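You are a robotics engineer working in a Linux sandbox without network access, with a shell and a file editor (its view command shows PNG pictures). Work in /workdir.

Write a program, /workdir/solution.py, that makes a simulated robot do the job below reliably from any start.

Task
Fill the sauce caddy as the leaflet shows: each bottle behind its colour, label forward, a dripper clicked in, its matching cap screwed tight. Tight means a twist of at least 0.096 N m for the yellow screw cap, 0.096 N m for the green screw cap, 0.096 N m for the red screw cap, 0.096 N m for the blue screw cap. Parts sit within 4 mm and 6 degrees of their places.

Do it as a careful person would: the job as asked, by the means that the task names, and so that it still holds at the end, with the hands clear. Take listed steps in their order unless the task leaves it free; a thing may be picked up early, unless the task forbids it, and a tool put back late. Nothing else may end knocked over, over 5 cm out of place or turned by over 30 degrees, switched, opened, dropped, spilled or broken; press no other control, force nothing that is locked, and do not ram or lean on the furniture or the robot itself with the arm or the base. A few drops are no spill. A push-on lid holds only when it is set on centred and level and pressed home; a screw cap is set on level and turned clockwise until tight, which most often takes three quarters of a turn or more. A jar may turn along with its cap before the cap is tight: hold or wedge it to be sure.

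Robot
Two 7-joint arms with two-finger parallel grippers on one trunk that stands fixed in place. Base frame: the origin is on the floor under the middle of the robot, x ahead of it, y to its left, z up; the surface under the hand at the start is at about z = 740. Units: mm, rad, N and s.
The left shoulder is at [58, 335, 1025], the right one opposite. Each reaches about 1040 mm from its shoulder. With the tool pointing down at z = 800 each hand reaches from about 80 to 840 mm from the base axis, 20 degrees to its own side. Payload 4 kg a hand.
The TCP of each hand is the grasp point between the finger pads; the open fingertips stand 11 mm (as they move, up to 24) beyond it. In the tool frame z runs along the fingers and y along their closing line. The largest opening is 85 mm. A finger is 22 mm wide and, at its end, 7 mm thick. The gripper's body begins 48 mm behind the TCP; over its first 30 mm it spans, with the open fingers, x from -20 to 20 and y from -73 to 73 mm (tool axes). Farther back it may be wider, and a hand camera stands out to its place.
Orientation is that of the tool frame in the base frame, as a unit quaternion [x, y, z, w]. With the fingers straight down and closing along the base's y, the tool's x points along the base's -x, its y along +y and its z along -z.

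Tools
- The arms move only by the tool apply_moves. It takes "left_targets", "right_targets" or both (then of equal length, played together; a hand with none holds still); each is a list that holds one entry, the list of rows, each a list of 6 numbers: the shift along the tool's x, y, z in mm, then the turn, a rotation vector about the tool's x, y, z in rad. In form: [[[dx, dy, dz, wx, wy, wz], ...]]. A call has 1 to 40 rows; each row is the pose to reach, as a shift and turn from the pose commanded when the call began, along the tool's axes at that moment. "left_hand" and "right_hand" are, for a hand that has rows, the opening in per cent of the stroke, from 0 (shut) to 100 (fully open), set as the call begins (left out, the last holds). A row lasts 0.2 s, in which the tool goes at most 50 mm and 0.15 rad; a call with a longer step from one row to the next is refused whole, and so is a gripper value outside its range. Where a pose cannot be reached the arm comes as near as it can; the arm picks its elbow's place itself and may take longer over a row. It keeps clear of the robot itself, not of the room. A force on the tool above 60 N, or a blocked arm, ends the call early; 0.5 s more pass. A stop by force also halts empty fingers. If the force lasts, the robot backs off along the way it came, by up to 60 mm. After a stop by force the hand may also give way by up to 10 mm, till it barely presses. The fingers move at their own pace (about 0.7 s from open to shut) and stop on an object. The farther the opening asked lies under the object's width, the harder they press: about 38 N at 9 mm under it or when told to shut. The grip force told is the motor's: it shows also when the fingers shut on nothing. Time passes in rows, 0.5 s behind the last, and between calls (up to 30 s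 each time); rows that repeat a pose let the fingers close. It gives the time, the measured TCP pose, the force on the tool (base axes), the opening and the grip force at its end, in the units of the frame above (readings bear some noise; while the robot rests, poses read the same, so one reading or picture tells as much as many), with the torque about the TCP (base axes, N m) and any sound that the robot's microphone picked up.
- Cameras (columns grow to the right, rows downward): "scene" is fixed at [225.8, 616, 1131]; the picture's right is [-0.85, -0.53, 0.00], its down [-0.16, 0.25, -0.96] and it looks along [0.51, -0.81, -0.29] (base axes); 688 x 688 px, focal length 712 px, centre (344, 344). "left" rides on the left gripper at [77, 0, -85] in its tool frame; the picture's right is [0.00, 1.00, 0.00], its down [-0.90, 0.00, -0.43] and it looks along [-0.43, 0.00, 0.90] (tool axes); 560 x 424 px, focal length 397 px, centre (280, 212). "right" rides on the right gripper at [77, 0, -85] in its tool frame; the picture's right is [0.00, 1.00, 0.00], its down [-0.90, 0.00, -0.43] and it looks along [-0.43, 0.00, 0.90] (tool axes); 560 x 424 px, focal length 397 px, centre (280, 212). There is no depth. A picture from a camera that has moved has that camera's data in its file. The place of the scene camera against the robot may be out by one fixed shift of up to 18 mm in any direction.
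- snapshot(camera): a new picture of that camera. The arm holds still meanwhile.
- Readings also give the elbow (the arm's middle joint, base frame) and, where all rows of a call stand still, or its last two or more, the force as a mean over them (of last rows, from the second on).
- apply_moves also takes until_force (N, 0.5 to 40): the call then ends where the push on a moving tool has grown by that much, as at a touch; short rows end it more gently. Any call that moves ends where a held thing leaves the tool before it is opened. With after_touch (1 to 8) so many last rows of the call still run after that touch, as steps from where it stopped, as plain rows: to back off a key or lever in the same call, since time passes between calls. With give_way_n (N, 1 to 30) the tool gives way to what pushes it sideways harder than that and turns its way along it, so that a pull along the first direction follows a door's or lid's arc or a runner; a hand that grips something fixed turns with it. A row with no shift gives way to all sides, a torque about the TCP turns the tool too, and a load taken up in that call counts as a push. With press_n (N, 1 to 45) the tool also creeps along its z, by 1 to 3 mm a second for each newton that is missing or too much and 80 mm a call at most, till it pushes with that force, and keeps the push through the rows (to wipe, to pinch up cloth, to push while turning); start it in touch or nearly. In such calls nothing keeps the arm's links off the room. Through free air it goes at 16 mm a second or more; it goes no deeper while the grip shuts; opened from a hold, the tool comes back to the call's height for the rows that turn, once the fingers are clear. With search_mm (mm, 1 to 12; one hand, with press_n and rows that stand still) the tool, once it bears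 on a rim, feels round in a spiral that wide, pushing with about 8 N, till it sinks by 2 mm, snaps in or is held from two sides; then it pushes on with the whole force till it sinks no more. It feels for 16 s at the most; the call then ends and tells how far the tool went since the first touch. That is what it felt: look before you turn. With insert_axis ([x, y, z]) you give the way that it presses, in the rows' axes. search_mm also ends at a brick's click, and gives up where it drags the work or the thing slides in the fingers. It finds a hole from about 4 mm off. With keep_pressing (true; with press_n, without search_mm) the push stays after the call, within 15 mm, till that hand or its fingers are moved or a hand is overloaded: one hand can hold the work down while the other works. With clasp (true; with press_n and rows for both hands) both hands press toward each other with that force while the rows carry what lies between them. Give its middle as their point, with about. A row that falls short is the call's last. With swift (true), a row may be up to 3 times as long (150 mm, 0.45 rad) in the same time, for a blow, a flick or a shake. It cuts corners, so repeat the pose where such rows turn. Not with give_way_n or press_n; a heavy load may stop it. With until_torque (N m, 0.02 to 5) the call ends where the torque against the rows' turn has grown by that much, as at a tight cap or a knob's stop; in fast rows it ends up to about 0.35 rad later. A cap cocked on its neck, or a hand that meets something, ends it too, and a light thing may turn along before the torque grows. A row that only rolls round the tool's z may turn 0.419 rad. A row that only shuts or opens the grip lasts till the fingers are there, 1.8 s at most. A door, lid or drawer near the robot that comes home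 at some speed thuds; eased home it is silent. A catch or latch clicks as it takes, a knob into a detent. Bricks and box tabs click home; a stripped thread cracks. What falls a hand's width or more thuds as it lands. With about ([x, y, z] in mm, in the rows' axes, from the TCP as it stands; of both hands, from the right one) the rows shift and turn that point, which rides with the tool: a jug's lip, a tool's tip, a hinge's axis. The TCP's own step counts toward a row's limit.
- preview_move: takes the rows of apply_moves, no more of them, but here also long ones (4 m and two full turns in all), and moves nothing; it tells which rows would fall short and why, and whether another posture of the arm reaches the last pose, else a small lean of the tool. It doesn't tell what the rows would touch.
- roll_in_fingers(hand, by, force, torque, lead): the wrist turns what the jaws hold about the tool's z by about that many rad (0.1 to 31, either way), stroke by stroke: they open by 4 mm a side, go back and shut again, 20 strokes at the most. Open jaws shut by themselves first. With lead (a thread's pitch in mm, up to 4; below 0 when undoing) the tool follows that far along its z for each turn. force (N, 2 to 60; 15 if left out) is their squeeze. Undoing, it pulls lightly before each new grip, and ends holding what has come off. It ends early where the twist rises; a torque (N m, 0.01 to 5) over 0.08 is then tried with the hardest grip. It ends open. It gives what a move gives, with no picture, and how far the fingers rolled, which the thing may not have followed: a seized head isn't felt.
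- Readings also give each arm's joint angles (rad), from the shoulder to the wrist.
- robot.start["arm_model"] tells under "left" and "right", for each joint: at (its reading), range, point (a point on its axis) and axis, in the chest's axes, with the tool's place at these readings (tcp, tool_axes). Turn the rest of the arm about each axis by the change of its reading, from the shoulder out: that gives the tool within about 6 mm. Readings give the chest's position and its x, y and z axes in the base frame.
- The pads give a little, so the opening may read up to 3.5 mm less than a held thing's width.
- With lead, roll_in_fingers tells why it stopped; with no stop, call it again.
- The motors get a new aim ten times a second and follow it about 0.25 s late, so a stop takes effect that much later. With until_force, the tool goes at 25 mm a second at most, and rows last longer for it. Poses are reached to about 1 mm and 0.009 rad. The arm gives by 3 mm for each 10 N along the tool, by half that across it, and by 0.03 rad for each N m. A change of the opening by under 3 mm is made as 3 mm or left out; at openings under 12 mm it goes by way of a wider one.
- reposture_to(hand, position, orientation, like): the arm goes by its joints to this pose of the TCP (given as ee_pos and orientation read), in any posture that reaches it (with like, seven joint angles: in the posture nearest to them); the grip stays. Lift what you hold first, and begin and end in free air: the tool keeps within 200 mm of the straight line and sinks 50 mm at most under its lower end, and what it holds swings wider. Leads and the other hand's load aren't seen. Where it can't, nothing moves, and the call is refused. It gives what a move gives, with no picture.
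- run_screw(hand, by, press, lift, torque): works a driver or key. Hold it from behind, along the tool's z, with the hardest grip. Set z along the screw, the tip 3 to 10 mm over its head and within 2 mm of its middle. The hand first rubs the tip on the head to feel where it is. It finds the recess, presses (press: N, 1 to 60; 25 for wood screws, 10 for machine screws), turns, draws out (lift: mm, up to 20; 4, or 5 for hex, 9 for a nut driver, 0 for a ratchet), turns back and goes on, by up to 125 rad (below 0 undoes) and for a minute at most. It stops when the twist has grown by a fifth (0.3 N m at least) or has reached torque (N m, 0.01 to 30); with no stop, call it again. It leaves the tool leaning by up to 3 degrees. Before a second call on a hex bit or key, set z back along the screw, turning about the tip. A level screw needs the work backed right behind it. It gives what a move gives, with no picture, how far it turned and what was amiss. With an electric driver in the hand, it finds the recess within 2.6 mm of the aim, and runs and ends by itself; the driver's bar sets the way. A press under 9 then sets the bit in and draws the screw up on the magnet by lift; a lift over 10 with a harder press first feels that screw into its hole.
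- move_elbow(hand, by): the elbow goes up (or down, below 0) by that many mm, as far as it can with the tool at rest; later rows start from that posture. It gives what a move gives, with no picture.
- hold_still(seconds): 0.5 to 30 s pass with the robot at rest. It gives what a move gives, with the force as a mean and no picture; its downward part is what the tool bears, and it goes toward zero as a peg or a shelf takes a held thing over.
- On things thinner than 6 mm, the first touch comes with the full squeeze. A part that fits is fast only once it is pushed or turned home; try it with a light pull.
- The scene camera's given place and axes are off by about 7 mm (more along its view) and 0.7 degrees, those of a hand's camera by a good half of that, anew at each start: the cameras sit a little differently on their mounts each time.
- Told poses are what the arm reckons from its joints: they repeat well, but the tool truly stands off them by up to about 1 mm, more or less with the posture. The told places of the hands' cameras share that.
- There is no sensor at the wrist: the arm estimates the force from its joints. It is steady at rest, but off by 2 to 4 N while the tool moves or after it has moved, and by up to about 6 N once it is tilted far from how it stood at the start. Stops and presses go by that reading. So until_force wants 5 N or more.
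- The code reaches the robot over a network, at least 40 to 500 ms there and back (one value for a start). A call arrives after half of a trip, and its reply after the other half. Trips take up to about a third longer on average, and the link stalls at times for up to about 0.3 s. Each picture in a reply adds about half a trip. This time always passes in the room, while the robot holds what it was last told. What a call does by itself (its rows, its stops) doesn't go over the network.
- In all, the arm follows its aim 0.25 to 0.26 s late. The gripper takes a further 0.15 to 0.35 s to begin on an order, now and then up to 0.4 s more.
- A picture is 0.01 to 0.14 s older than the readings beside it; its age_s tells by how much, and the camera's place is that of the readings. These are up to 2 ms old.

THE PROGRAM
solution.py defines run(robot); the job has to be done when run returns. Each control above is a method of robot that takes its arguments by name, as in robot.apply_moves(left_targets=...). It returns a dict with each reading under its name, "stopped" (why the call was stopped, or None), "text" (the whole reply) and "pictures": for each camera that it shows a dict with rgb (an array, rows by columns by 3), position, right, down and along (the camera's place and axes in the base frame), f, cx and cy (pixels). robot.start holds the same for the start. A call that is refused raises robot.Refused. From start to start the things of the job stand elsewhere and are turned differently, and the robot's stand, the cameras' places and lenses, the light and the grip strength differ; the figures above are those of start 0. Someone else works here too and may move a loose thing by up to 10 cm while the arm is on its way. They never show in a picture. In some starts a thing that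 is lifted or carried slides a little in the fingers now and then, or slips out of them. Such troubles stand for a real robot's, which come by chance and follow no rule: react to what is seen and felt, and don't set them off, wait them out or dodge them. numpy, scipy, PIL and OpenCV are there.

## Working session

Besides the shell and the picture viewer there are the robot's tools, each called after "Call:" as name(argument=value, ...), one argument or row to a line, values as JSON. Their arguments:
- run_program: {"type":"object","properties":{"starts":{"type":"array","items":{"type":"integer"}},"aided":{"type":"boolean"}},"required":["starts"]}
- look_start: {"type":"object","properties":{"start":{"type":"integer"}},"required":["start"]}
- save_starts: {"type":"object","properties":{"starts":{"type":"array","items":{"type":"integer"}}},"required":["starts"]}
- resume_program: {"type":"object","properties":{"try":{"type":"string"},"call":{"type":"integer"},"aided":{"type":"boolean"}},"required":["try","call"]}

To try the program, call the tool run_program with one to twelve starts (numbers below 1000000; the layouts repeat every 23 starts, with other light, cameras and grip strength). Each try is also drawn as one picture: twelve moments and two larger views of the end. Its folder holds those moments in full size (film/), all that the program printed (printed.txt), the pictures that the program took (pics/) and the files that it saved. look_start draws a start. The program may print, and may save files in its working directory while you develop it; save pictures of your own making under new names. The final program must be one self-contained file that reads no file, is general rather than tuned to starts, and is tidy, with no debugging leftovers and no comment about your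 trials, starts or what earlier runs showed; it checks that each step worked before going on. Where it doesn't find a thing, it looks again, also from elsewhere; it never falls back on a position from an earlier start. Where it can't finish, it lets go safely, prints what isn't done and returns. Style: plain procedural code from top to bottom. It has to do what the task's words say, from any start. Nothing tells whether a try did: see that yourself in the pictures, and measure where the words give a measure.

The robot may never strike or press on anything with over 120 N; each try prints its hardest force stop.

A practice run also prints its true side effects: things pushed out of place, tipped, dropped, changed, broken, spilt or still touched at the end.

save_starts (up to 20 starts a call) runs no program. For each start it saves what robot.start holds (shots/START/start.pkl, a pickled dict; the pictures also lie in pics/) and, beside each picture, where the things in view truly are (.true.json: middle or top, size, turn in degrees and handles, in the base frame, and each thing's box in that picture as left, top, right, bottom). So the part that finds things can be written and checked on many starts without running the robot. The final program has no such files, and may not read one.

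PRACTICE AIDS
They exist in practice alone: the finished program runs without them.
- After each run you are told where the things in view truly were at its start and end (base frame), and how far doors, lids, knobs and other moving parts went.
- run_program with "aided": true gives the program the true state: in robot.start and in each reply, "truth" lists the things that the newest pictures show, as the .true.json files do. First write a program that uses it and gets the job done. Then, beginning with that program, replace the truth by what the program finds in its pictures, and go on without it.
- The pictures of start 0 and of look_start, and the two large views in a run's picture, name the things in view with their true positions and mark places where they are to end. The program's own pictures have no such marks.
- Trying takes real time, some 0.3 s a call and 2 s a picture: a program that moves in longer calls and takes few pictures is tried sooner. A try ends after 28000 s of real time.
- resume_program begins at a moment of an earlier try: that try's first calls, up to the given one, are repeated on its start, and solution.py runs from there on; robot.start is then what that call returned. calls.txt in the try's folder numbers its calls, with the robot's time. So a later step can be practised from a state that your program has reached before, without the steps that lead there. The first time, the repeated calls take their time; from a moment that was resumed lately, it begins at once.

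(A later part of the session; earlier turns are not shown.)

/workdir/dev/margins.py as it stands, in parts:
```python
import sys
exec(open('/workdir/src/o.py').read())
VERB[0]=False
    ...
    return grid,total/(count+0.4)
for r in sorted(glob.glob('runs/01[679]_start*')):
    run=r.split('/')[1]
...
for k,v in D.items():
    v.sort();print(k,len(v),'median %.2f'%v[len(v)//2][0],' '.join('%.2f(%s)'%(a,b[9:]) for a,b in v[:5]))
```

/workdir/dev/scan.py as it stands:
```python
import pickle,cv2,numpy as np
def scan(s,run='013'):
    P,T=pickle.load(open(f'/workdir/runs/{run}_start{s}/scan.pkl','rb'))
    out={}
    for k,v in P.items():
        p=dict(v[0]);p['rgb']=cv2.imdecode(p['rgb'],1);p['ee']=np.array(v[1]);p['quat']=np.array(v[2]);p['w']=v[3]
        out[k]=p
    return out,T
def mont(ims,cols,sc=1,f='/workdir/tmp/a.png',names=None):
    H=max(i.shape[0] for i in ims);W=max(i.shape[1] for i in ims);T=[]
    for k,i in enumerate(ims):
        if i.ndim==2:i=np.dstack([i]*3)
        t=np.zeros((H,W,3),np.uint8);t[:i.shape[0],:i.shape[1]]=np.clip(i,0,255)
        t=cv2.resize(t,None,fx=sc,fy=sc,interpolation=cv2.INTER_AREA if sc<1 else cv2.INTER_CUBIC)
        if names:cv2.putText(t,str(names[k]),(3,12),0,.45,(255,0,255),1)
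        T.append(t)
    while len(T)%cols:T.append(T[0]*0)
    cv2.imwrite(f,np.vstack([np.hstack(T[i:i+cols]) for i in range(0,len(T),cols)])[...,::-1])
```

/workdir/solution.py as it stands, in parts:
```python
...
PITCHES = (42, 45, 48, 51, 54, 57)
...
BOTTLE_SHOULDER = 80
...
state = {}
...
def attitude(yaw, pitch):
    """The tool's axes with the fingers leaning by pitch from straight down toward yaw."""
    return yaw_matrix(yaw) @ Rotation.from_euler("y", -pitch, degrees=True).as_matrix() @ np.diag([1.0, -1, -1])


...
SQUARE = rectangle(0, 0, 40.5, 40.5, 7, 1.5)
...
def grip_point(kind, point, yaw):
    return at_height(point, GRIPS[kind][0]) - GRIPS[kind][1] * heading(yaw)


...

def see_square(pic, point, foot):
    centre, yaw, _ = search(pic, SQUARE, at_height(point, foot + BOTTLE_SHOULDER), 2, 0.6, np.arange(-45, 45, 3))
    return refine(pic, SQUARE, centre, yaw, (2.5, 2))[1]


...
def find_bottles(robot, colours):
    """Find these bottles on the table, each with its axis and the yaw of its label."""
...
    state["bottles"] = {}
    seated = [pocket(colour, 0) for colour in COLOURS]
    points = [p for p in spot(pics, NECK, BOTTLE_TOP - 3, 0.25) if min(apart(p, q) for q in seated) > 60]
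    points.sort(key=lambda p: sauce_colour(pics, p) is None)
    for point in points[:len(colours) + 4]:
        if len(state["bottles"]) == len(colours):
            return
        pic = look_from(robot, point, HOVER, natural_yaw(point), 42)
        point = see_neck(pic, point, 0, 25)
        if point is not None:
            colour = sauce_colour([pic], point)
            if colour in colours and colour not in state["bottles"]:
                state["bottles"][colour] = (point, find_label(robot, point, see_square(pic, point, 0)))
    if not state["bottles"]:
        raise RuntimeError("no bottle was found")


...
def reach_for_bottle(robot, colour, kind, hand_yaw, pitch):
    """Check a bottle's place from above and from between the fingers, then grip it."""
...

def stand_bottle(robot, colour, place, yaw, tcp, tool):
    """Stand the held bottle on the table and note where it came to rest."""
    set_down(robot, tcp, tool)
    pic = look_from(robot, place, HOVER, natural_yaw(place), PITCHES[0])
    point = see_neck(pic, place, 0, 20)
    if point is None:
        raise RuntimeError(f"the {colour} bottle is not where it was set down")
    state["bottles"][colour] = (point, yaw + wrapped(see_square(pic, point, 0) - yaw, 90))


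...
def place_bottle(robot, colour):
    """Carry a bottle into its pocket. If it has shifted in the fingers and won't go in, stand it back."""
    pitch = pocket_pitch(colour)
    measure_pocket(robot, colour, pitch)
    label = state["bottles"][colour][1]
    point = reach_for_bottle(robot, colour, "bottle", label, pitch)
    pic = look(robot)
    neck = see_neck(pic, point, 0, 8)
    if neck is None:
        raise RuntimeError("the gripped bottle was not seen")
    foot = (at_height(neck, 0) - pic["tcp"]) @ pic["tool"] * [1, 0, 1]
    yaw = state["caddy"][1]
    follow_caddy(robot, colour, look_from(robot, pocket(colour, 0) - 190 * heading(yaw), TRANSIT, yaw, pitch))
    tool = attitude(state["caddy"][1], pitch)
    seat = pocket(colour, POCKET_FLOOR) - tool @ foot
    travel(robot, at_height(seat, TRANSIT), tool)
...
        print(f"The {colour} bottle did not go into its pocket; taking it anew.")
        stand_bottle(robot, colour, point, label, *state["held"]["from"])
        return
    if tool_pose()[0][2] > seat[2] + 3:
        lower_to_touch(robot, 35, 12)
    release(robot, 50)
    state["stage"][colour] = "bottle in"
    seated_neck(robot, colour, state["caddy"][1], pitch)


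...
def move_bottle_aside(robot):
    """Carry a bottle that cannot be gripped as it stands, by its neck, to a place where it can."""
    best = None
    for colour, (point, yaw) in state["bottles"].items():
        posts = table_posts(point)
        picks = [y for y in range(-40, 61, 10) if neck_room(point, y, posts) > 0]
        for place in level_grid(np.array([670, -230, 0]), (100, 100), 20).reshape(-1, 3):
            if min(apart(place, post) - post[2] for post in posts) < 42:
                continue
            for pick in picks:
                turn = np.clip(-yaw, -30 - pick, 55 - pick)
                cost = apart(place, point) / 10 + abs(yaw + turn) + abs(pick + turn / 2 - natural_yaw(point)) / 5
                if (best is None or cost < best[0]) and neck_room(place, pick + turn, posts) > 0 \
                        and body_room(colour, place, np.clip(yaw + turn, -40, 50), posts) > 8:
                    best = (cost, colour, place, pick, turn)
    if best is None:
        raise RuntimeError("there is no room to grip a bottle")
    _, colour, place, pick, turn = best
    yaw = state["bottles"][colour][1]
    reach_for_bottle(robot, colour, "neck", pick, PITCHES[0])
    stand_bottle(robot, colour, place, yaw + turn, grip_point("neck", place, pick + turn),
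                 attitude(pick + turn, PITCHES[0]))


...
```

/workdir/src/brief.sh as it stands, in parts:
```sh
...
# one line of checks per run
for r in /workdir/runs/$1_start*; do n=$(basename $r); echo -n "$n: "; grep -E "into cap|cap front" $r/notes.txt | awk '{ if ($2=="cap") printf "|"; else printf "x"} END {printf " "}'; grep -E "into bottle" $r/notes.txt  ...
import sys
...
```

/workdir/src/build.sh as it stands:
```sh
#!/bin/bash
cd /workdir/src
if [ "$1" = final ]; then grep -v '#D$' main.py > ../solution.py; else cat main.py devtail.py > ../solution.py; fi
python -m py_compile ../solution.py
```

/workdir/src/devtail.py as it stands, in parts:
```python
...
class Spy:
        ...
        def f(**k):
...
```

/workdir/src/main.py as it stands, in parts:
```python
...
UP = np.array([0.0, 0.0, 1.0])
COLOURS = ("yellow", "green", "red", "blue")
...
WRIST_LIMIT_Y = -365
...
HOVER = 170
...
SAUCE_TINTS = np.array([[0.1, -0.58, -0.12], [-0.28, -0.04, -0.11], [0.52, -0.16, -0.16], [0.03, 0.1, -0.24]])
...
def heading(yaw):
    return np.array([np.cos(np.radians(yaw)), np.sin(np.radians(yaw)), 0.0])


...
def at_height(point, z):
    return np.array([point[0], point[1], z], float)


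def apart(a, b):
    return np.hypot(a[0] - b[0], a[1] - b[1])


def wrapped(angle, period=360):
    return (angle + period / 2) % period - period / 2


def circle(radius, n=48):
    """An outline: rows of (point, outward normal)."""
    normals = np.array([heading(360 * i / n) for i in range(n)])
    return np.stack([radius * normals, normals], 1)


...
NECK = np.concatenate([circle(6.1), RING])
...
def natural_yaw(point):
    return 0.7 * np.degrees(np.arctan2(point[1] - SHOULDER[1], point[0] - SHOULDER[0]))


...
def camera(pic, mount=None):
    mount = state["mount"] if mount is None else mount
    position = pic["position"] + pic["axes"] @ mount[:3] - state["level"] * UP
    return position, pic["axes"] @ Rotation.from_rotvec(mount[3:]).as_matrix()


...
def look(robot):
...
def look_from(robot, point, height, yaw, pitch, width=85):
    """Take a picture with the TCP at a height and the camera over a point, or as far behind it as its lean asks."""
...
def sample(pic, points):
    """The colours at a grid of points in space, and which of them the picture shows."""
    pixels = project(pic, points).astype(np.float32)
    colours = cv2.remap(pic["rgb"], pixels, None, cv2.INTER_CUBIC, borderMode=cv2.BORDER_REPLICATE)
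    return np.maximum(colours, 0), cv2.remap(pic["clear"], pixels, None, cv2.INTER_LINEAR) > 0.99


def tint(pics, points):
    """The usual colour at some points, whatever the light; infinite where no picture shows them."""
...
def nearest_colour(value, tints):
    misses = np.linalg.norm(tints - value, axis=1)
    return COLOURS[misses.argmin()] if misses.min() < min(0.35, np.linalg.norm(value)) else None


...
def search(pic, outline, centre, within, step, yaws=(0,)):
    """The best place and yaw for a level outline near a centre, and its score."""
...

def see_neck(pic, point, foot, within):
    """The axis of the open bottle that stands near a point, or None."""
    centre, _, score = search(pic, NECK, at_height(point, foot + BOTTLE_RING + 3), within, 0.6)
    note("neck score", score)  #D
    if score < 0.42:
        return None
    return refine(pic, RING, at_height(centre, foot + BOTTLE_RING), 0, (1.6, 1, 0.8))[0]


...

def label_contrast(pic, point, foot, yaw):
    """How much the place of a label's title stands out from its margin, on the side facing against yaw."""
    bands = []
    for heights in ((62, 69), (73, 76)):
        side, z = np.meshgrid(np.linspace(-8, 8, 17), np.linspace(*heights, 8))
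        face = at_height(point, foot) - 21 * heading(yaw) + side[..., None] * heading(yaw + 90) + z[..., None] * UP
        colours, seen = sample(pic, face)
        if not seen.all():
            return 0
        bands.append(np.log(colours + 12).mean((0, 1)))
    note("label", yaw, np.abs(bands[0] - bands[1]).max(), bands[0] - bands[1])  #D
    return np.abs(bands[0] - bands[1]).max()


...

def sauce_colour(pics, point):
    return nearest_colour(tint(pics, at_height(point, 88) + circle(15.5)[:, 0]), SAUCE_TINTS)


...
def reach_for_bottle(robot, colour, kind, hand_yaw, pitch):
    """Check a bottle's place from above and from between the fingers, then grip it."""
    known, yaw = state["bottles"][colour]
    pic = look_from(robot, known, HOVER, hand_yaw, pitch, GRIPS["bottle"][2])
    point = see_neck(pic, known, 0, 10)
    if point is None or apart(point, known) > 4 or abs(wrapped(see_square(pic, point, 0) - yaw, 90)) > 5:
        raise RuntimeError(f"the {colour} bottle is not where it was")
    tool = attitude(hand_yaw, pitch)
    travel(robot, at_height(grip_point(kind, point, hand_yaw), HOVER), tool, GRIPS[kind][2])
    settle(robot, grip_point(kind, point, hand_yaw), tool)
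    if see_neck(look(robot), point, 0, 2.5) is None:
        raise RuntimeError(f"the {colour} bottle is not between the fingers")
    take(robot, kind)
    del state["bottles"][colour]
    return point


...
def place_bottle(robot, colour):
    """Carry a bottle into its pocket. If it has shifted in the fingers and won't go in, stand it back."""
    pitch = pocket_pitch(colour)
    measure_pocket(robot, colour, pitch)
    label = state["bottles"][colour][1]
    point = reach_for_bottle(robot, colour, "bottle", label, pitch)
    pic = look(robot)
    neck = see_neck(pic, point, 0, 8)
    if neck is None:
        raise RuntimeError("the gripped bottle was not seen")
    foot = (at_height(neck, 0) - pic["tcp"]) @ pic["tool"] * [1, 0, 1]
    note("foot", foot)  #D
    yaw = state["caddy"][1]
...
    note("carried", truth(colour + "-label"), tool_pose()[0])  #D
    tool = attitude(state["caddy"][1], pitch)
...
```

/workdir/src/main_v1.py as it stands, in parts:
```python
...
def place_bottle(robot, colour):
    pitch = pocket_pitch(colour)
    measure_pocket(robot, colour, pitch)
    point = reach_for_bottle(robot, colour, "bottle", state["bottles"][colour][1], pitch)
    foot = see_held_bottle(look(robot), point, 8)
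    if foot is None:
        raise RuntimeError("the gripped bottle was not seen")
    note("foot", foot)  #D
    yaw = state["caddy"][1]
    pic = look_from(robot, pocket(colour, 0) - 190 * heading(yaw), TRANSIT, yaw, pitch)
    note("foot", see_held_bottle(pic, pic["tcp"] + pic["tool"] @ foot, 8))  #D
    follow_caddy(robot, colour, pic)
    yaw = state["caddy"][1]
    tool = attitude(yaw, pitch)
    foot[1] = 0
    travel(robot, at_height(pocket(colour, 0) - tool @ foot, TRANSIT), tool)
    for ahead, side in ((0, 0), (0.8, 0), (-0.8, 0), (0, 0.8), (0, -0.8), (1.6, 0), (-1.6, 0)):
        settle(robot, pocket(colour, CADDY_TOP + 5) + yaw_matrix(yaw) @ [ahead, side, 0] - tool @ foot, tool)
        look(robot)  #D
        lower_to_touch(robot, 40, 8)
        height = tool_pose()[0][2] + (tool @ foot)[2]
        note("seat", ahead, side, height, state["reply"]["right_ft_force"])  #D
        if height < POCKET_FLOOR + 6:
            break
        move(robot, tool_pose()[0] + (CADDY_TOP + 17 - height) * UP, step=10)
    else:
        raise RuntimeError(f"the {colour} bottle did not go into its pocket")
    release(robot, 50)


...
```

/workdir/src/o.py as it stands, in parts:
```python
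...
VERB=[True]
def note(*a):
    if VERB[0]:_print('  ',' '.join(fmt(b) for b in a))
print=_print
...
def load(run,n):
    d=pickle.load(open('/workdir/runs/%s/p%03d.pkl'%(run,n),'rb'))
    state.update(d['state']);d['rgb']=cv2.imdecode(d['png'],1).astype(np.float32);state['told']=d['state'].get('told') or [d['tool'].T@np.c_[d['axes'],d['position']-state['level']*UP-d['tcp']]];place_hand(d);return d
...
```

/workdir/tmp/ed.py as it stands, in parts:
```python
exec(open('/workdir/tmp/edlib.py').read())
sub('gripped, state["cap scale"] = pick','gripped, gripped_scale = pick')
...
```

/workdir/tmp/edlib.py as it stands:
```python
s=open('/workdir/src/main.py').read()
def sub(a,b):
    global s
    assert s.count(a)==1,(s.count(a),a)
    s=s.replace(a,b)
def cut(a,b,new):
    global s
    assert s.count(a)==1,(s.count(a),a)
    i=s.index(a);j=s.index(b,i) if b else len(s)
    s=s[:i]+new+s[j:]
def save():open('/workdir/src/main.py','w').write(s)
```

```bash
cd /workdir; cat > dev/margins2.py <<'E'
import sys,re
exec(open('/workdir/src/o.py').read())
VERB[0]=False
from collections import defaultdict
D=defaultdict(list)
num=lambda s:[float(x) for x in re.findall(r'-?\d+\.?\d*',s)]
V=defaultdict(list)
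for r in sorted(glob.glob('runs/01[679]_start*')):
    run=r.split('/')[1]
    L=open(r+'/notes.txt').read().split('\n');last=None
    for i,l in enumerate(L):
        w=l.split()
        if len(w)<2:continue
        if w[1]=='neck':
            last=int(w[0].split('/')[1]);nx=L[i+1].split()[1];pv=L[i-1].split()[1]
            if run not in('016_start9','017_start0'):D['neck before '+nx].append((float(w[3]),run+' '+w[0]))
        if w[1]=='bottle':
            p=load(run,last);pt=np.array(num(l.split('(')[1])[:3]);c=COLOURS.index(w[2])
            v=tint([p],at_height(pt,88)+circle(15.5)[:,0]);m=np.linalg.norm(SAUCE_TINTS-v,axis=1);V[c].append(v)
            D['miss'].append((-m[c],run+w[2][0]));D['lead'].append((np.delete(m,c).min()-m[c],run+w[2][0]));D['lead wood'].append((np.linalg.norm(v)-m[c],run+w[2][0]))
for k,v in D.items():
    v.sort();print(k,len(v),'median %.2f'%v[len(v)//2][0],' '.join('%.2f(%s)'%(a,b[9:]) for a,b in v[:6]))
for c in range(4):print(COLOURS[c],np.mean(V[c],0),np.std(V[c],0),np.min(V[c],0),np.max(V[c],0))
# false necks: search round every cap and dripper in the close pictures
out=[]
for run in ('019_start0','019_start22','019_start24','017_start13','017_start6'):
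    for n in range(6,20):
        p=load(run,n)
        for t in p['truth']:
            if t['name'].endswith(('cap','dripper')):
                eye=camera(p)[0];c=np.array(t['centre'])*[1,1,0]+34*UP;q=eye+(c-eye)*(eye[2]-112)/(eye[2]-34)
                out.append((round(float(search(p,NECK,q,10,0.6)[2]),2),t['name'][-7:]))
print(sorted(out)[::-1][:8])
E
python dev/margins2.py
```

```text
neck before label 108 median 0.95 0.89(24 50/13) 0.89(38 36/9) 0.89(7 35/11) 0.90(16 29/9) 0.90(17 33/11) 0.90(12 29/9)
miss 127 median -0.06 -0.12(0g) -0.12(21g) -0.12(0r) -0.12(18g) -0.11(38g) -0.11(18r)
lead 127 median 0.47 0.22(38g) 0.24(21g) 0.25(18g) 0.25(19g) 0.25(0g) 0.25(25g)
lead wood 127 median 0.51 0.23(22b) 0.24(38g) 0.24(0g) 0.24(21g) 0.24(0g) 0.24(19g)
neck before settle 136 median 0.97 0.77(32 160/36) 0.81(9 133/36) 0.84(16 174/50) 0.86(23 131/30) 0.86(0 131/30) 0.87(22 133/30)
neck before neck 105 median 0.89 0.58(32 165/37) 0.64(9 138/37) 0.68(16 179/51) 0.68(0 136/31) 0.69(38 187/40) 0.72(23 136/31)
neck before foot 105 median 0.85 0.58(32 167/38) 0.62(9 140/38) 0.68(16 181/52) 0.69(0 138/32) 0.72(22 161/35) 0.72(38 189/41)
neck before seated 208 median 0.96 0.77(22 212/44) 0.78(11 186/44) 0.80(32 186/40) 0.80(24 189/41) 0.81(14 159/41) 0.81(23 157/34)
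neck before room 15 median 0.94 0.85(22 146/31) 0.92(6 65/19) 0.93(6 65/19) 0.93(15 98/25) 0.93(38 113/25) 0.93(7 121/31)
neck before PRINT 1 median 0.96 0.96(6 105/27)
neck before ELBOW 1 median 0.97 0.97(9 29/9)
yellow [ 0.1  -0.58 -0.17] [0.01 0.02 0.02] [ 0.09 -0.63 -0.2 ] [ 0.12 -0.52 -0.13]
green [-0.27 -0.07 -0.17] [0.01 0.03 0.03] [-0.29 -0.12 -0.22] [-0.26 -0.01 -0.12]
red [ 0.53 -0.17 -0.22] [0.02 0.03 0.02] [ 0.49 -0.25 -0.27] [ 0.59 -0.12 -0.18]
blue [ 0.04  0.11 -0.29] [0.01 0.01 0.03] [ 0.02  0.08 -0.34] [ 0.07  0.14 -0.23]
[(0.55, 'dripper'), (0.55, 'dripper'), (0.54, 'dripper'), (0.54, 'dripper'), (0.53, 'dripper'), (0.53, 'dripper'), (0.51, 'rew cap'), (0.5, 'rew cap')]
```

```bash
cd /workdir; python - <<'E'
exec(open('/workdir/tmp/edlib.py').read())
sub('def see_neck(pic, point, foot, within):','def see_neck(pic, point, foot, within, least=0.62):')
sub('    if score < 0.42:\n','    if score < least:\n')
sub('see_neck(look(robot), point, 0, 2.5) is None','see_neck(look(robot), point, 0, 2.5, 0.4) is None')
sub('neck = see_neck(pic, point, 0, 8)','neck = see_neck(pic, point, 0, 8, 0.4)')
sub('misses.min() < min(0.35, np.linalg.norm(value))','misses.min() < min(0.5, np.linalg.norm(value))')
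save()
E
cat > dev/margins3.py <<'E'
import sys,re
exec(open('/workdir/src/o.py').read())
VERB[0]=False
R={0:[],1:[]}
for r in sorted(glob.glob('runs/01[79]_start*')):
    run=r.split('/')[1]
    for n in range(9,17):
        p=load(run,n);eye=camera(p)[0]
        B=[t for t in p['truth'] if t['name'].endswith('bottle') and t['centre'][2]<800]
        for t in B:
            c=np.array(t['centre'])*[1,1,0.]
            for k in range(4):
                side=t['yaw']+90+90*k;d=c-eye;dist=np.hypot(*d[:2])
                if not 70<dist<170 or abs(wrapped(np.degrees(np.arctan2(d[1],d[0]))-side))>40:continue
                pts=[eye+s*(at_height(c-21*heading(side),68)-eye) for s in np.linspace(0,1,40)]
                if any(apart(q,o['centre'])<34 and q[2]<120 for o in B if o is not t for q in pts):continue
                v=label_contrast(p,c,0,side)
                if v:R[int(k>0)].append((round(float(v),2),run[9:],n,t['name'][0]))
print(len(R[0]),sorted(R[0])[:8]);print(len(R[1]),sorted(R[1])[::-1][:14])
E
python dev/margins3.py
```

```text
146 [(0.28, '9', 14, 'y'), (0.3, '21', 10, 'b'), (0.32, '14', 16, 'y'), (0.36, '14', 13, 'y'), (0.36, '6', 12, 'y'), (0.36, '6', 16, 'r'), (0.38, '24', 16, 'y'), (0.39, '24', 11, 'y')]
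81 [(0.45, '12', 16, 'r'), (0.44, '18', 15, 'y'), (0.23, '9', 14, 'r'), (0.22, '32', 16, 'r'), (0.22, '18', 14, 'y'), (0.19, '6', 12, 'r'), (0.17, '9', 10, 'g'), (0.16, '18', 12, 'r'), (0.13, '13', 16, 'g'), (0.1, '6', 9, 'y'), (0.1, '23', 11, 'y'), (0.09, '32', 10, 'g'), (0.09, '0', 11, 'y'), (0.08, '6', 12, 'g')]
```

```bash
cd /workdir; cat > dev/margins4.py <<'E'
import sys,re
exec(open('/workdir/src/o.py').read())
VERB[0]=False
R={0:[],1:[]}
for r in sorted(glob.glob('runs/01[79]_start*')):
    run=r.split('/')[1]
    for n in range(9,17):
        p=load(run,n);eye=camera(p)[0]
        B=[t for t in p['truth'] if t['name'].endswith('bottle') and t['centre'][2]<800]
        for t in B:
            c=np.array(t['centre'])*[1,1,0.]
            for k in range(4):
                side=t['yaw']+90+90*k;d=c-eye;dist=np.hypot(*d[:2])
                if not 70<dist<170 or abs(wrapped(np.degrees(np.arctan2(d[1],d[0]))-side))>40:continue
                pts=[eye+s*(at_height(c-21*heading(side),68)-eye) for s in np.linspace(0,1,40)]
                if any(apart(q,o['centre'])<34 and q[2]<120 for o in B if o is not t for q in pts):continue
                v=label_contrast(p,c,0,side)
                s,z=np.meshgrid(np.linspace(24,-24,97),np.linspace(90,0,181))
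                im=sample(p,c-21*heading(side)+s[...,None]*heading(side+90)+z[...,None]*UP)[0]
                if v:R[int(k>0)].append((round(float(v),2),im))
a=sorted(R[0],key=lambda x:x[0]);b=sorted(R[1],key=lambda x:-x[0])
L=a[:6]+a[40:130:15]+b[:12]
mont([x[1]*1.4 for x in L],12,1,names=[x[0] for x in L])
E
python dev/margins4.py
```

```text
(no output)
```

View /workdir/tmp/a.png

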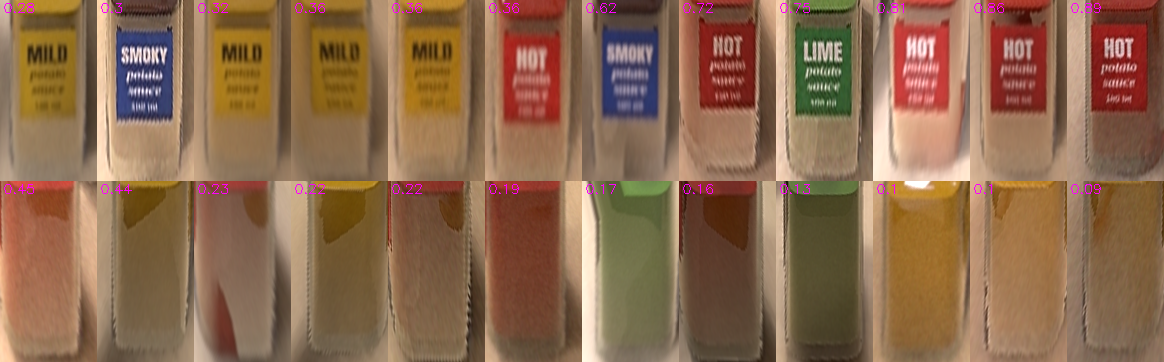

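```bash
cd /workdir; cat >> dev/margins4.py <<'E'
pickle.dump(R,open('tmp/faces.pkl','wb'))
E
python dev/margins4.py; python - <<'E'
import pickle,numpy as np
from scipy import ndimage
R=pickle.load(open('/workdir/tmp/faces.pkl','rb'))
def crop(im,z0,z1,w):return np.log(im[int((90-z1)*2):int((90-z0)*2)+1,48-2*w:49+2*w]+12)
def f1(im,s=3,z=(60,69),w=10):
    b=crop(im,*z,w).mean(0);b=ndimage.gaussian_filter1d(b,0.8,axis=0);return np.abs(b-ndimage.gaussian_filter1d(b,s,axis=0)).mean(0).max()
def f2(im,s=6):
    b=crop(im,35,74,9).mean(1);b=ndimage.gaussian_filter1d(b,1,axis=0);return np.abs(b-ndimage.gaussian_filter1d(b,s,axis=0)).mean(0).max()
def f3(im,s=4):
    b=crop(im,38,72,10);b=ndimage.gaussian_filter(b,(1,1,0));return np.abs(b-ndimage.gaussian_filter(b,(s,s,0))).mean((0,1)).max()
def f4(im,s=4):
    b=crop(im,38,72,10).mean(2);b=ndimage.gaussian_filter(b,(1,1));return np.median(np.abs(b-ndimage.gaussian_filter(b,(s,s))))
for n,f in (('f1',f1),('f2',f2),('f3',f3),('f3b',lambda i:f3(i,6)),('f4',f4),('f4b',lambda i:f4(i,7))):
    a=np.sort([f(x[1]) for x in R[0]]);b=np.sort([f(x[1]) for x in R[1]])[::-1]
    print(n,a[:4].round(3),np.median(a).round(3),b[:4].round(3),np.median(b).round(3))
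E
```

```text
f1 [0.038 0.04  0.041 0.045] 0.15 [0.034 0.019 0.015 0.014] 0.006
f2 [0.044 0.057 0.065 0.066] 0.178 [0.016 0.015 0.014 0.013] 0.004
f3 [0.073 0.074 0.078 0.085] 0.185 [0.043 0.04  0.031 0.031] 0.012
f3b [0.103 0.106 0.107 0.111] 0.232 [0.065 0.064 0.046 0.042] 0.014
f4 [0.045 0.048 0.048 0.051] 0.133 [0.015 0.013 0.012 0.012] 0.006
f4b [0.062 0.069 0.07  0.076] 0.187 [0.034 0.021 0.017 0.016] 0.008
```

```bash
cd /workdir; python - <<'E'
exec(open('/workdir/tmp/edlib.py').read())
cut('def label_contrast(','def sauce_colour','''def label_contrast(pic, point, yaw):
    """How strongly lines of print show on that side of a bottle which faces against yaw."""
    side, z = np.meshgrid(np.linspace(-9, 9, 37), np.linspace(35, 74, 79))
    face = at_height(point, 0) - 21 * heading(yaw) + side[..., None] * heading(yaw + 90) + z[..., None] * UP
    colours, seen = sample(pic, face)
    rows = np.log(colours + 12).mean(1)[seen.all(1)]
    if len(rows) < 30:
        return 0
    lines = ndimage.gaussian_filter1d(rows, 1, axis=0) - ndimage.gaussian_filter1d(rows, 6, axis=0)
    note("label", yaw, np.abs(lines).mean(0).max(), len(rows))  #D
    return np.abs(lines).mean(0).max()


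def find_label(robot, point, yaw):
    """Of a bottle's four sides, the yaw that looks squarely at the label."""
    contrasts = {}
    for side in sorted((wrapped(yaw + 90 * k) for k in range(4)), key=abs):
        eye = point - 100 * heading(side)
        eye[1] = max(eye[1], WRIST_LIMIT_Y + 10)
        contrasts[side] = label_contrast(look_from(robot, eye, HOVER, natural_yaw(eye), 28), point, side)
        if contrasts[side] > 0.03:
            break
    return max(contrasts, key=contrasts.get)


''')
save()
E
cat > dev/margins5.py <<'E'
import sys,re
exec(open('/workdir/src/o.py').read())
VERB[0]=False
num=lambda s:[float(x) for x in re.findall(r'-?\d+\.?\d*',s)]
out=[]
for r in sorted(glob.glob('runs/01[679]_start*')):
    run=r.split('/')[1]
    for l in open(r+'/notes.txt'):
        w=l.split()
        if len(w)>1 and w[1]=='bottle':
            n=int(w[0].split('/')[1]);v=num(l.split('(')[1]);p=load(run,n)
            out.append((round(float(label_contrast(p,np.array(v[:3]),v[3])),3),run[9:],n,w[2]))
print(len(out),sorted(out)[:8])
E
python dev/margins5.py; sed -i 's/label_contrast(p,c,0,side)/label_contrast(p,c,side)/;s/round(float(v),2)/round(float(v),3)/' dev/margins3.py; python dev/margins3.py
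```

```text
127 [(0.06, '11', 14, 'yellow'), (0.083, '6', 39, 'green'), (0.085, '6', 12, 'yellow'), (0.087, '9', 14, 'yellow'), (0.087, '9', 14, 'yellow'), (0.089, '6', 12, 'yellow'), (0.093, '6', 37, 'red'), (0.094, '9', 54, 'yellow')]
147 [(0.043, '14', 11, 'r'), (0.056, '14', 14, 'b'), (0.064, '25', 13, 'r'), (0.065, '25', 12, 'r'), (0.073, '6', 10, 'b'), (0.074, '9', 9, 'y'), (0.082, '15', 9, 'y'), (0.083, '6', 12, 'y')]
95 [(0.017, '6', 12, 'g'), (0.015, '18', 14, 'y'), (0.015, '12', 16, 'r'), (0.012, '18', 12, 'r'), (0.011, '18', 15, 'y'), (0.01, '6', 12, 'r'), (0.01, '13', 13, 'y'), (0.009, '32', 16, 'r'), (0.007, '9', 14, 'r'), (0.007, '32', 11, 'b'), (0.007, '22', 13, 'g'), (0.007, '22', 10, 'g'), (0.007, '0', 11, 'y'), (0.007, '0', 10, 'g')]
```

```bash
cd /workdir; python - <<'E'
exec(open('/workdir/tmp/edlib.py').read())
cut('def find_label(','def sauce_colour','''def find_label(robot, point, yaw):
    """Of a bottle's four sides, the yaw that looks squarely at the label: the far side's if no other shows print."""
    sides = sorted((wrapped(yaw + 90 * k) for k in range(4)), key=abs)
    for side in sides[:3]:
        eye = point - 100 * heading(side)
        eye[1] = max(eye[1], WRIST_LIMIT_Y + 10)
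        if label_contrast(look_from(robot, eye, HOVER, natural_yaw(eye), 28), point, side) > 0.03:
            return side
    return sides[3]


''')
sub('def stand_bottle(robot, colour, place, yaw, tcp, tool):\n    """Stand the held bottle on the table and note where it came to rest."""','def stand_bottle(robot, colour, place, tcp, tool):\n    """Stand the held bottle on the table and see where it came to rest and which way its label faces."""')
sub('(point, yaw + wrapped(see_square(pic, point, 0) - yaw, 90))','(point, find_label(robot, point, see_square(pic, point, 0)))')
sub('stand_bottle(robot, colour, point, label, *state','stand_bottle(robot, colour, point, *state')
sub('''    label = state["bottles"][colour][1]
    point = reach_for_bottle(robot, colour, "bottle", label, pitch)''','''    point = reach_for_bottle(robot, colour, "bottle", state["bottles"][colour][1], pitch)''')
sub('''    yaw = state["bottles"][colour][1]
    reach_for_bottle(robot, colour, "neck", pick, PITCHES[0])
    stand_bottle(robot, colour, place, yaw + turn, grip_point("neck", place, pick + turn),
                 attitude(pick + turn, PITCHES[0]))
''','''    reach_for_bottle(robot, colour, "neck", pick, PITCHES[0])
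    stand_bottle(robot, colour, place, grip_point("neck", place, pick + turn), attitude(pick + turn, PITCHES[0]))
''')
sub('''def see_square(pic, point, foot):
    centre, yaw, _ = search(pic, SQUARE, at_height(point, foot + BOTTLE_SHOULDER), 2,''','''def see_square(pic, point):
    """The yaw of a side of the bottle that stands on the table at a point."""
    centre, yaw, _ = search(pic, SQUARE, at_height(point, BOTTLE_SHOULDER), 2,''')
s=s.replace('see_square(pic, point, 0)','see_square(pic, point)')
save()
E
src/build.sh final; awk 'length>120' solution.py; grep -n "note(\|keep(\|truth\|DEV" solution.py; sed -n '/^def find_bottles/,/^def neck_approach/p' solution.py | head -150
```

```text
def find_bottles(robot, colours):
    """Find these bottles on the table, each with its axis and the yaw of its label."""
    pics = state.pop("survey", None) or look_again(robot)
    state["bottles"] = {}
    seated = [pocket(colour, 0) for colour in COLOURS]
    points = [p for p in spot(pics, NECK, BOTTLE_TOP - 3, 0.25) if min(apart(p, q) for q in seated) > 60]
    points.sort(key=lambda p: sauce_colour(pics, p) is None)
    for point in points[:len(colours) + 4]:
        if len(state["bottles"]) == len(colours):
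            return
        pic = look_from(robot, point, HOVER, natural_yaw(point), 42)
        point = see_neck(pic, point, 0, 25)
        if point is not None:
            colour = sauce_colour([pic], point)
            if colour in colours and colour not in state["bottles"]:
                state["bottles"][colour] = (point, find_label(robot, point, see_square(pic, point)))
    if not state["bottles"]:
        raise RuntimeError("no bottle was found")


# ---------------------------------------------------------------- bottles

def pocket_pitch(colour):
    """The steepest lean with which the hand can set a bottle into its pocket."""
    yaw = state["caddy"][1]
    for pitch in PITCHES:
        if all(reachable(pocket(colour, z) - 7 * heading(yaw), attitude(yaw, pitch)) for z in (85, TRANSIT)):
            return pitch
    raise RuntimeError(f"the {colour} pocket is out of reach")


def body_room(colour, point, yaw, posts):
    """The hand's room to grip a bottle by its sides, label toward the wrist; negative if there is none."""
    tcp, tool = grip_point("bottle", point, yaw), attitude(yaw, pocket_pitch(colour))
    if not (-50 < yaw < 60 and reachable(tcp, tool) and reachable(at_height(tcp, TRANSIT), tool)):
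        return -99
    return clearance(tcp, tool, GRIPS["bottle"][2], posts) - 4


def placing_room(colour):
    """The hand's room to take a bottle as it stands and set it into its pocket."""
    point, yaw = state["bottles"][colour]
    others = [post for c, (p, _) in state["bottles"].items() if c != colour for post in bottle_posts(p)]
    caddy_yaw = state["caddy"][1]
    tcp = grip_point("bottle", pocket(colour, 0), caddy_yaw) + POCKET_FLOOR * UP
    return min(body_room(colour, point, yaw, table_posts(point)),
               clearance(tcp, attitude(caddy_yaw, pocket_pitch(colour)), 50, others) - 4)


def reach_for_bottle(robot, colour, kind, hand_yaw, pitch):
    """Check a bottle's place from above and from between the fingers, then grip it."""
    known, yaw = state["bottles"][colour]
    pic = look_from(robot, known, HOVER, hand_yaw, pitch, GRIPS["bottle"][2])
    point = see_neck(pic, known, 0, 10)
    if point is None or apart(point, known) > 4 or abs(wrapped(see_square(pic, point) - yaw, 90)) > 5:
        raise RuntimeError(f"the {colour} bottle is not where it was")
    tool = attitude(hand_yaw, pitch)
    travel(robot, at_height(grip_point(kind, point, hand_yaw), HOVER), tool, GRIPS[kind][2])
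    settle(robot, grip_point(kind, point, hand_yaw), tool)
    if see_neck(look(robot), point, 0, 2.5, 0.4) is None:
        raise RuntimeError(f"the {colour} bottle is not between the fingers")
    take(robot, kind)
    del state["bottles"][colour]
    return point


def stand_bottle(robot, colour, place, tcp, tool):
    """Stand the held bottle on the table and see where it came to rest and which way its label faces."""
    set_down(robot, tcp, tool)
    pic = look_from(robot, place, HOVER, natural_yaw(place), PITCHES[0])
    point = see_neck(pic, place, 0, 20)
    if point is None:
        raise RuntimeError(f"the {colour} bottle is not where it was set down")
    state["bottles"][colour] = (point, find_label(robot, point, see_square(pic, point)))


def seated_neck(robot, colour, yaw, pitch):
    """The axis of the bottle in a pocket, seen from straight above."""
    point = pocket(colour, POCKET_FLOOR + BOTTLE_RING)
    neck = see_neck(look_from(robot, point, HOVER + 10, yaw, pitch, 56), point, POCKET_FLOOR, 6)
    if neck is None:
        raise RuntimeError(f"the {colour} bottle was not seen in its pocket")
    return neck


def place_bottle(robot, colour):
    """Carry a bottle into its pocket. If it has shifted in the fingers and won't go in, stand it back."""
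    pitch = pocket_pitch(colour)
    measure_pocket(robot, colour, pitch)
    point = reach_for_bottle(robot, colour, "bottle", state["bottles"][colour][1], pitch)
    pic = look(robot)
    neck = see_neck(pic, point, 0, 8, 0.4)
    if neck is None:
        raise RuntimeError("the gripped bottle was not seen")
    foot = (at_height(neck, 0) - pic["tcp"]) @ pic["tool"] * [1, 0, 1]
    yaw = state["caddy"][1]
    follow_caddy(colour, look_from(robot, pocket(colour, 0) - 190 * heading(yaw), TRANSIT, yaw, pitch))
    tool = attitude(state["caddy"][1], pitch)
    seat = pocket(colour, POCKET_FLOOR) - tool @ foot
    travel(robot, at_height(seat, TRANSIT), tool)
    if not lower_into(robot, seat, tool, CADDY_TOP - POCKET_FLOOR + 5, 20):
        print(f"The {colour} bottle did not go into its pocket; taking it anew.")
        stand_bottle(robot, colour, point, *state["held"]["from"])
        return
    if tool_pose()[0][2] > seat[2] + 3:
        lower_to_touch(robot, 35, 12)
    release(robot, 50)
    state["stage"][colour] = "bottle in"
    seated_neck(robot, colour, state["caddy"][1], pitch)


def neck_room(point, yaw, posts):
    tcp, tool = grip_point("neck", point, yaw), attitude(yaw, PITCHES[0])
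    if not (reachable(tcp, tool) and reachable(at_height(tcp, TRANSIT), tool)):
        return -99
    return clearance(tcp, tool, GRIPS["neck"][2], posts) - 4


def move_bottle_aside(robot):
    """Carry a bottle that cannot be gripped as it stands, by its neck, to a place where it can."""
    best = None
    for colour, (point, yaw) in state["bottles"].items():
        posts = table_posts(point)
        picks = [y for y in range(-40, 61, 10) if neck_room(point, y, posts) > 0]
        for place in level_grid(np.array([670, -230, 0]), (100, 100), 20).reshape(-1, 3):
            if min(apart(place, post) - post[2] for post in posts) < 42:
                continue
            for pick in picks:
                turn = np.clip(-yaw, -30 - pick, 55 - pick)
                cost = apart(place, point) / 10 + abs(yaw + turn) + abs(pick + turn / 2 - natural_yaw(point)) / 5
                if (best is None or cost < best[0]) and neck_room(place, pick + turn, posts) > 0 \
                        and body_room(colour, place, np.clip(yaw + turn, -40, 50), posts) > 8:
                    best = (cost, colour, place, pick, turn)
    if best is None:
        raise RuntimeError("there is no room to grip a bottle")
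    _, colour, place, pick, turn = best
    reach_for_bottle(robot, colour, "neck", pick, PITCHES[0])
    stand_bottle(robot, colour, place, grip_point("neck", place, pick + turn), attitude(pick + turn, PITCHES[0]))


def seat_bottles(robot):
    """Seat the bottles one by one, always the one next that leaves the hand the most room."""
    for _ in range(40):
        todo = [colour for colour in COLOURS if state["stage"][colour] == "loose"]
        if not todo or state["failures"] >= 2 * TRIES:
            return
        try:
            if not state["bottles"]:
                find_bottles(robot, todo)
            room = {colour: placing_room(colour) for colour in state["bottles"]}
```

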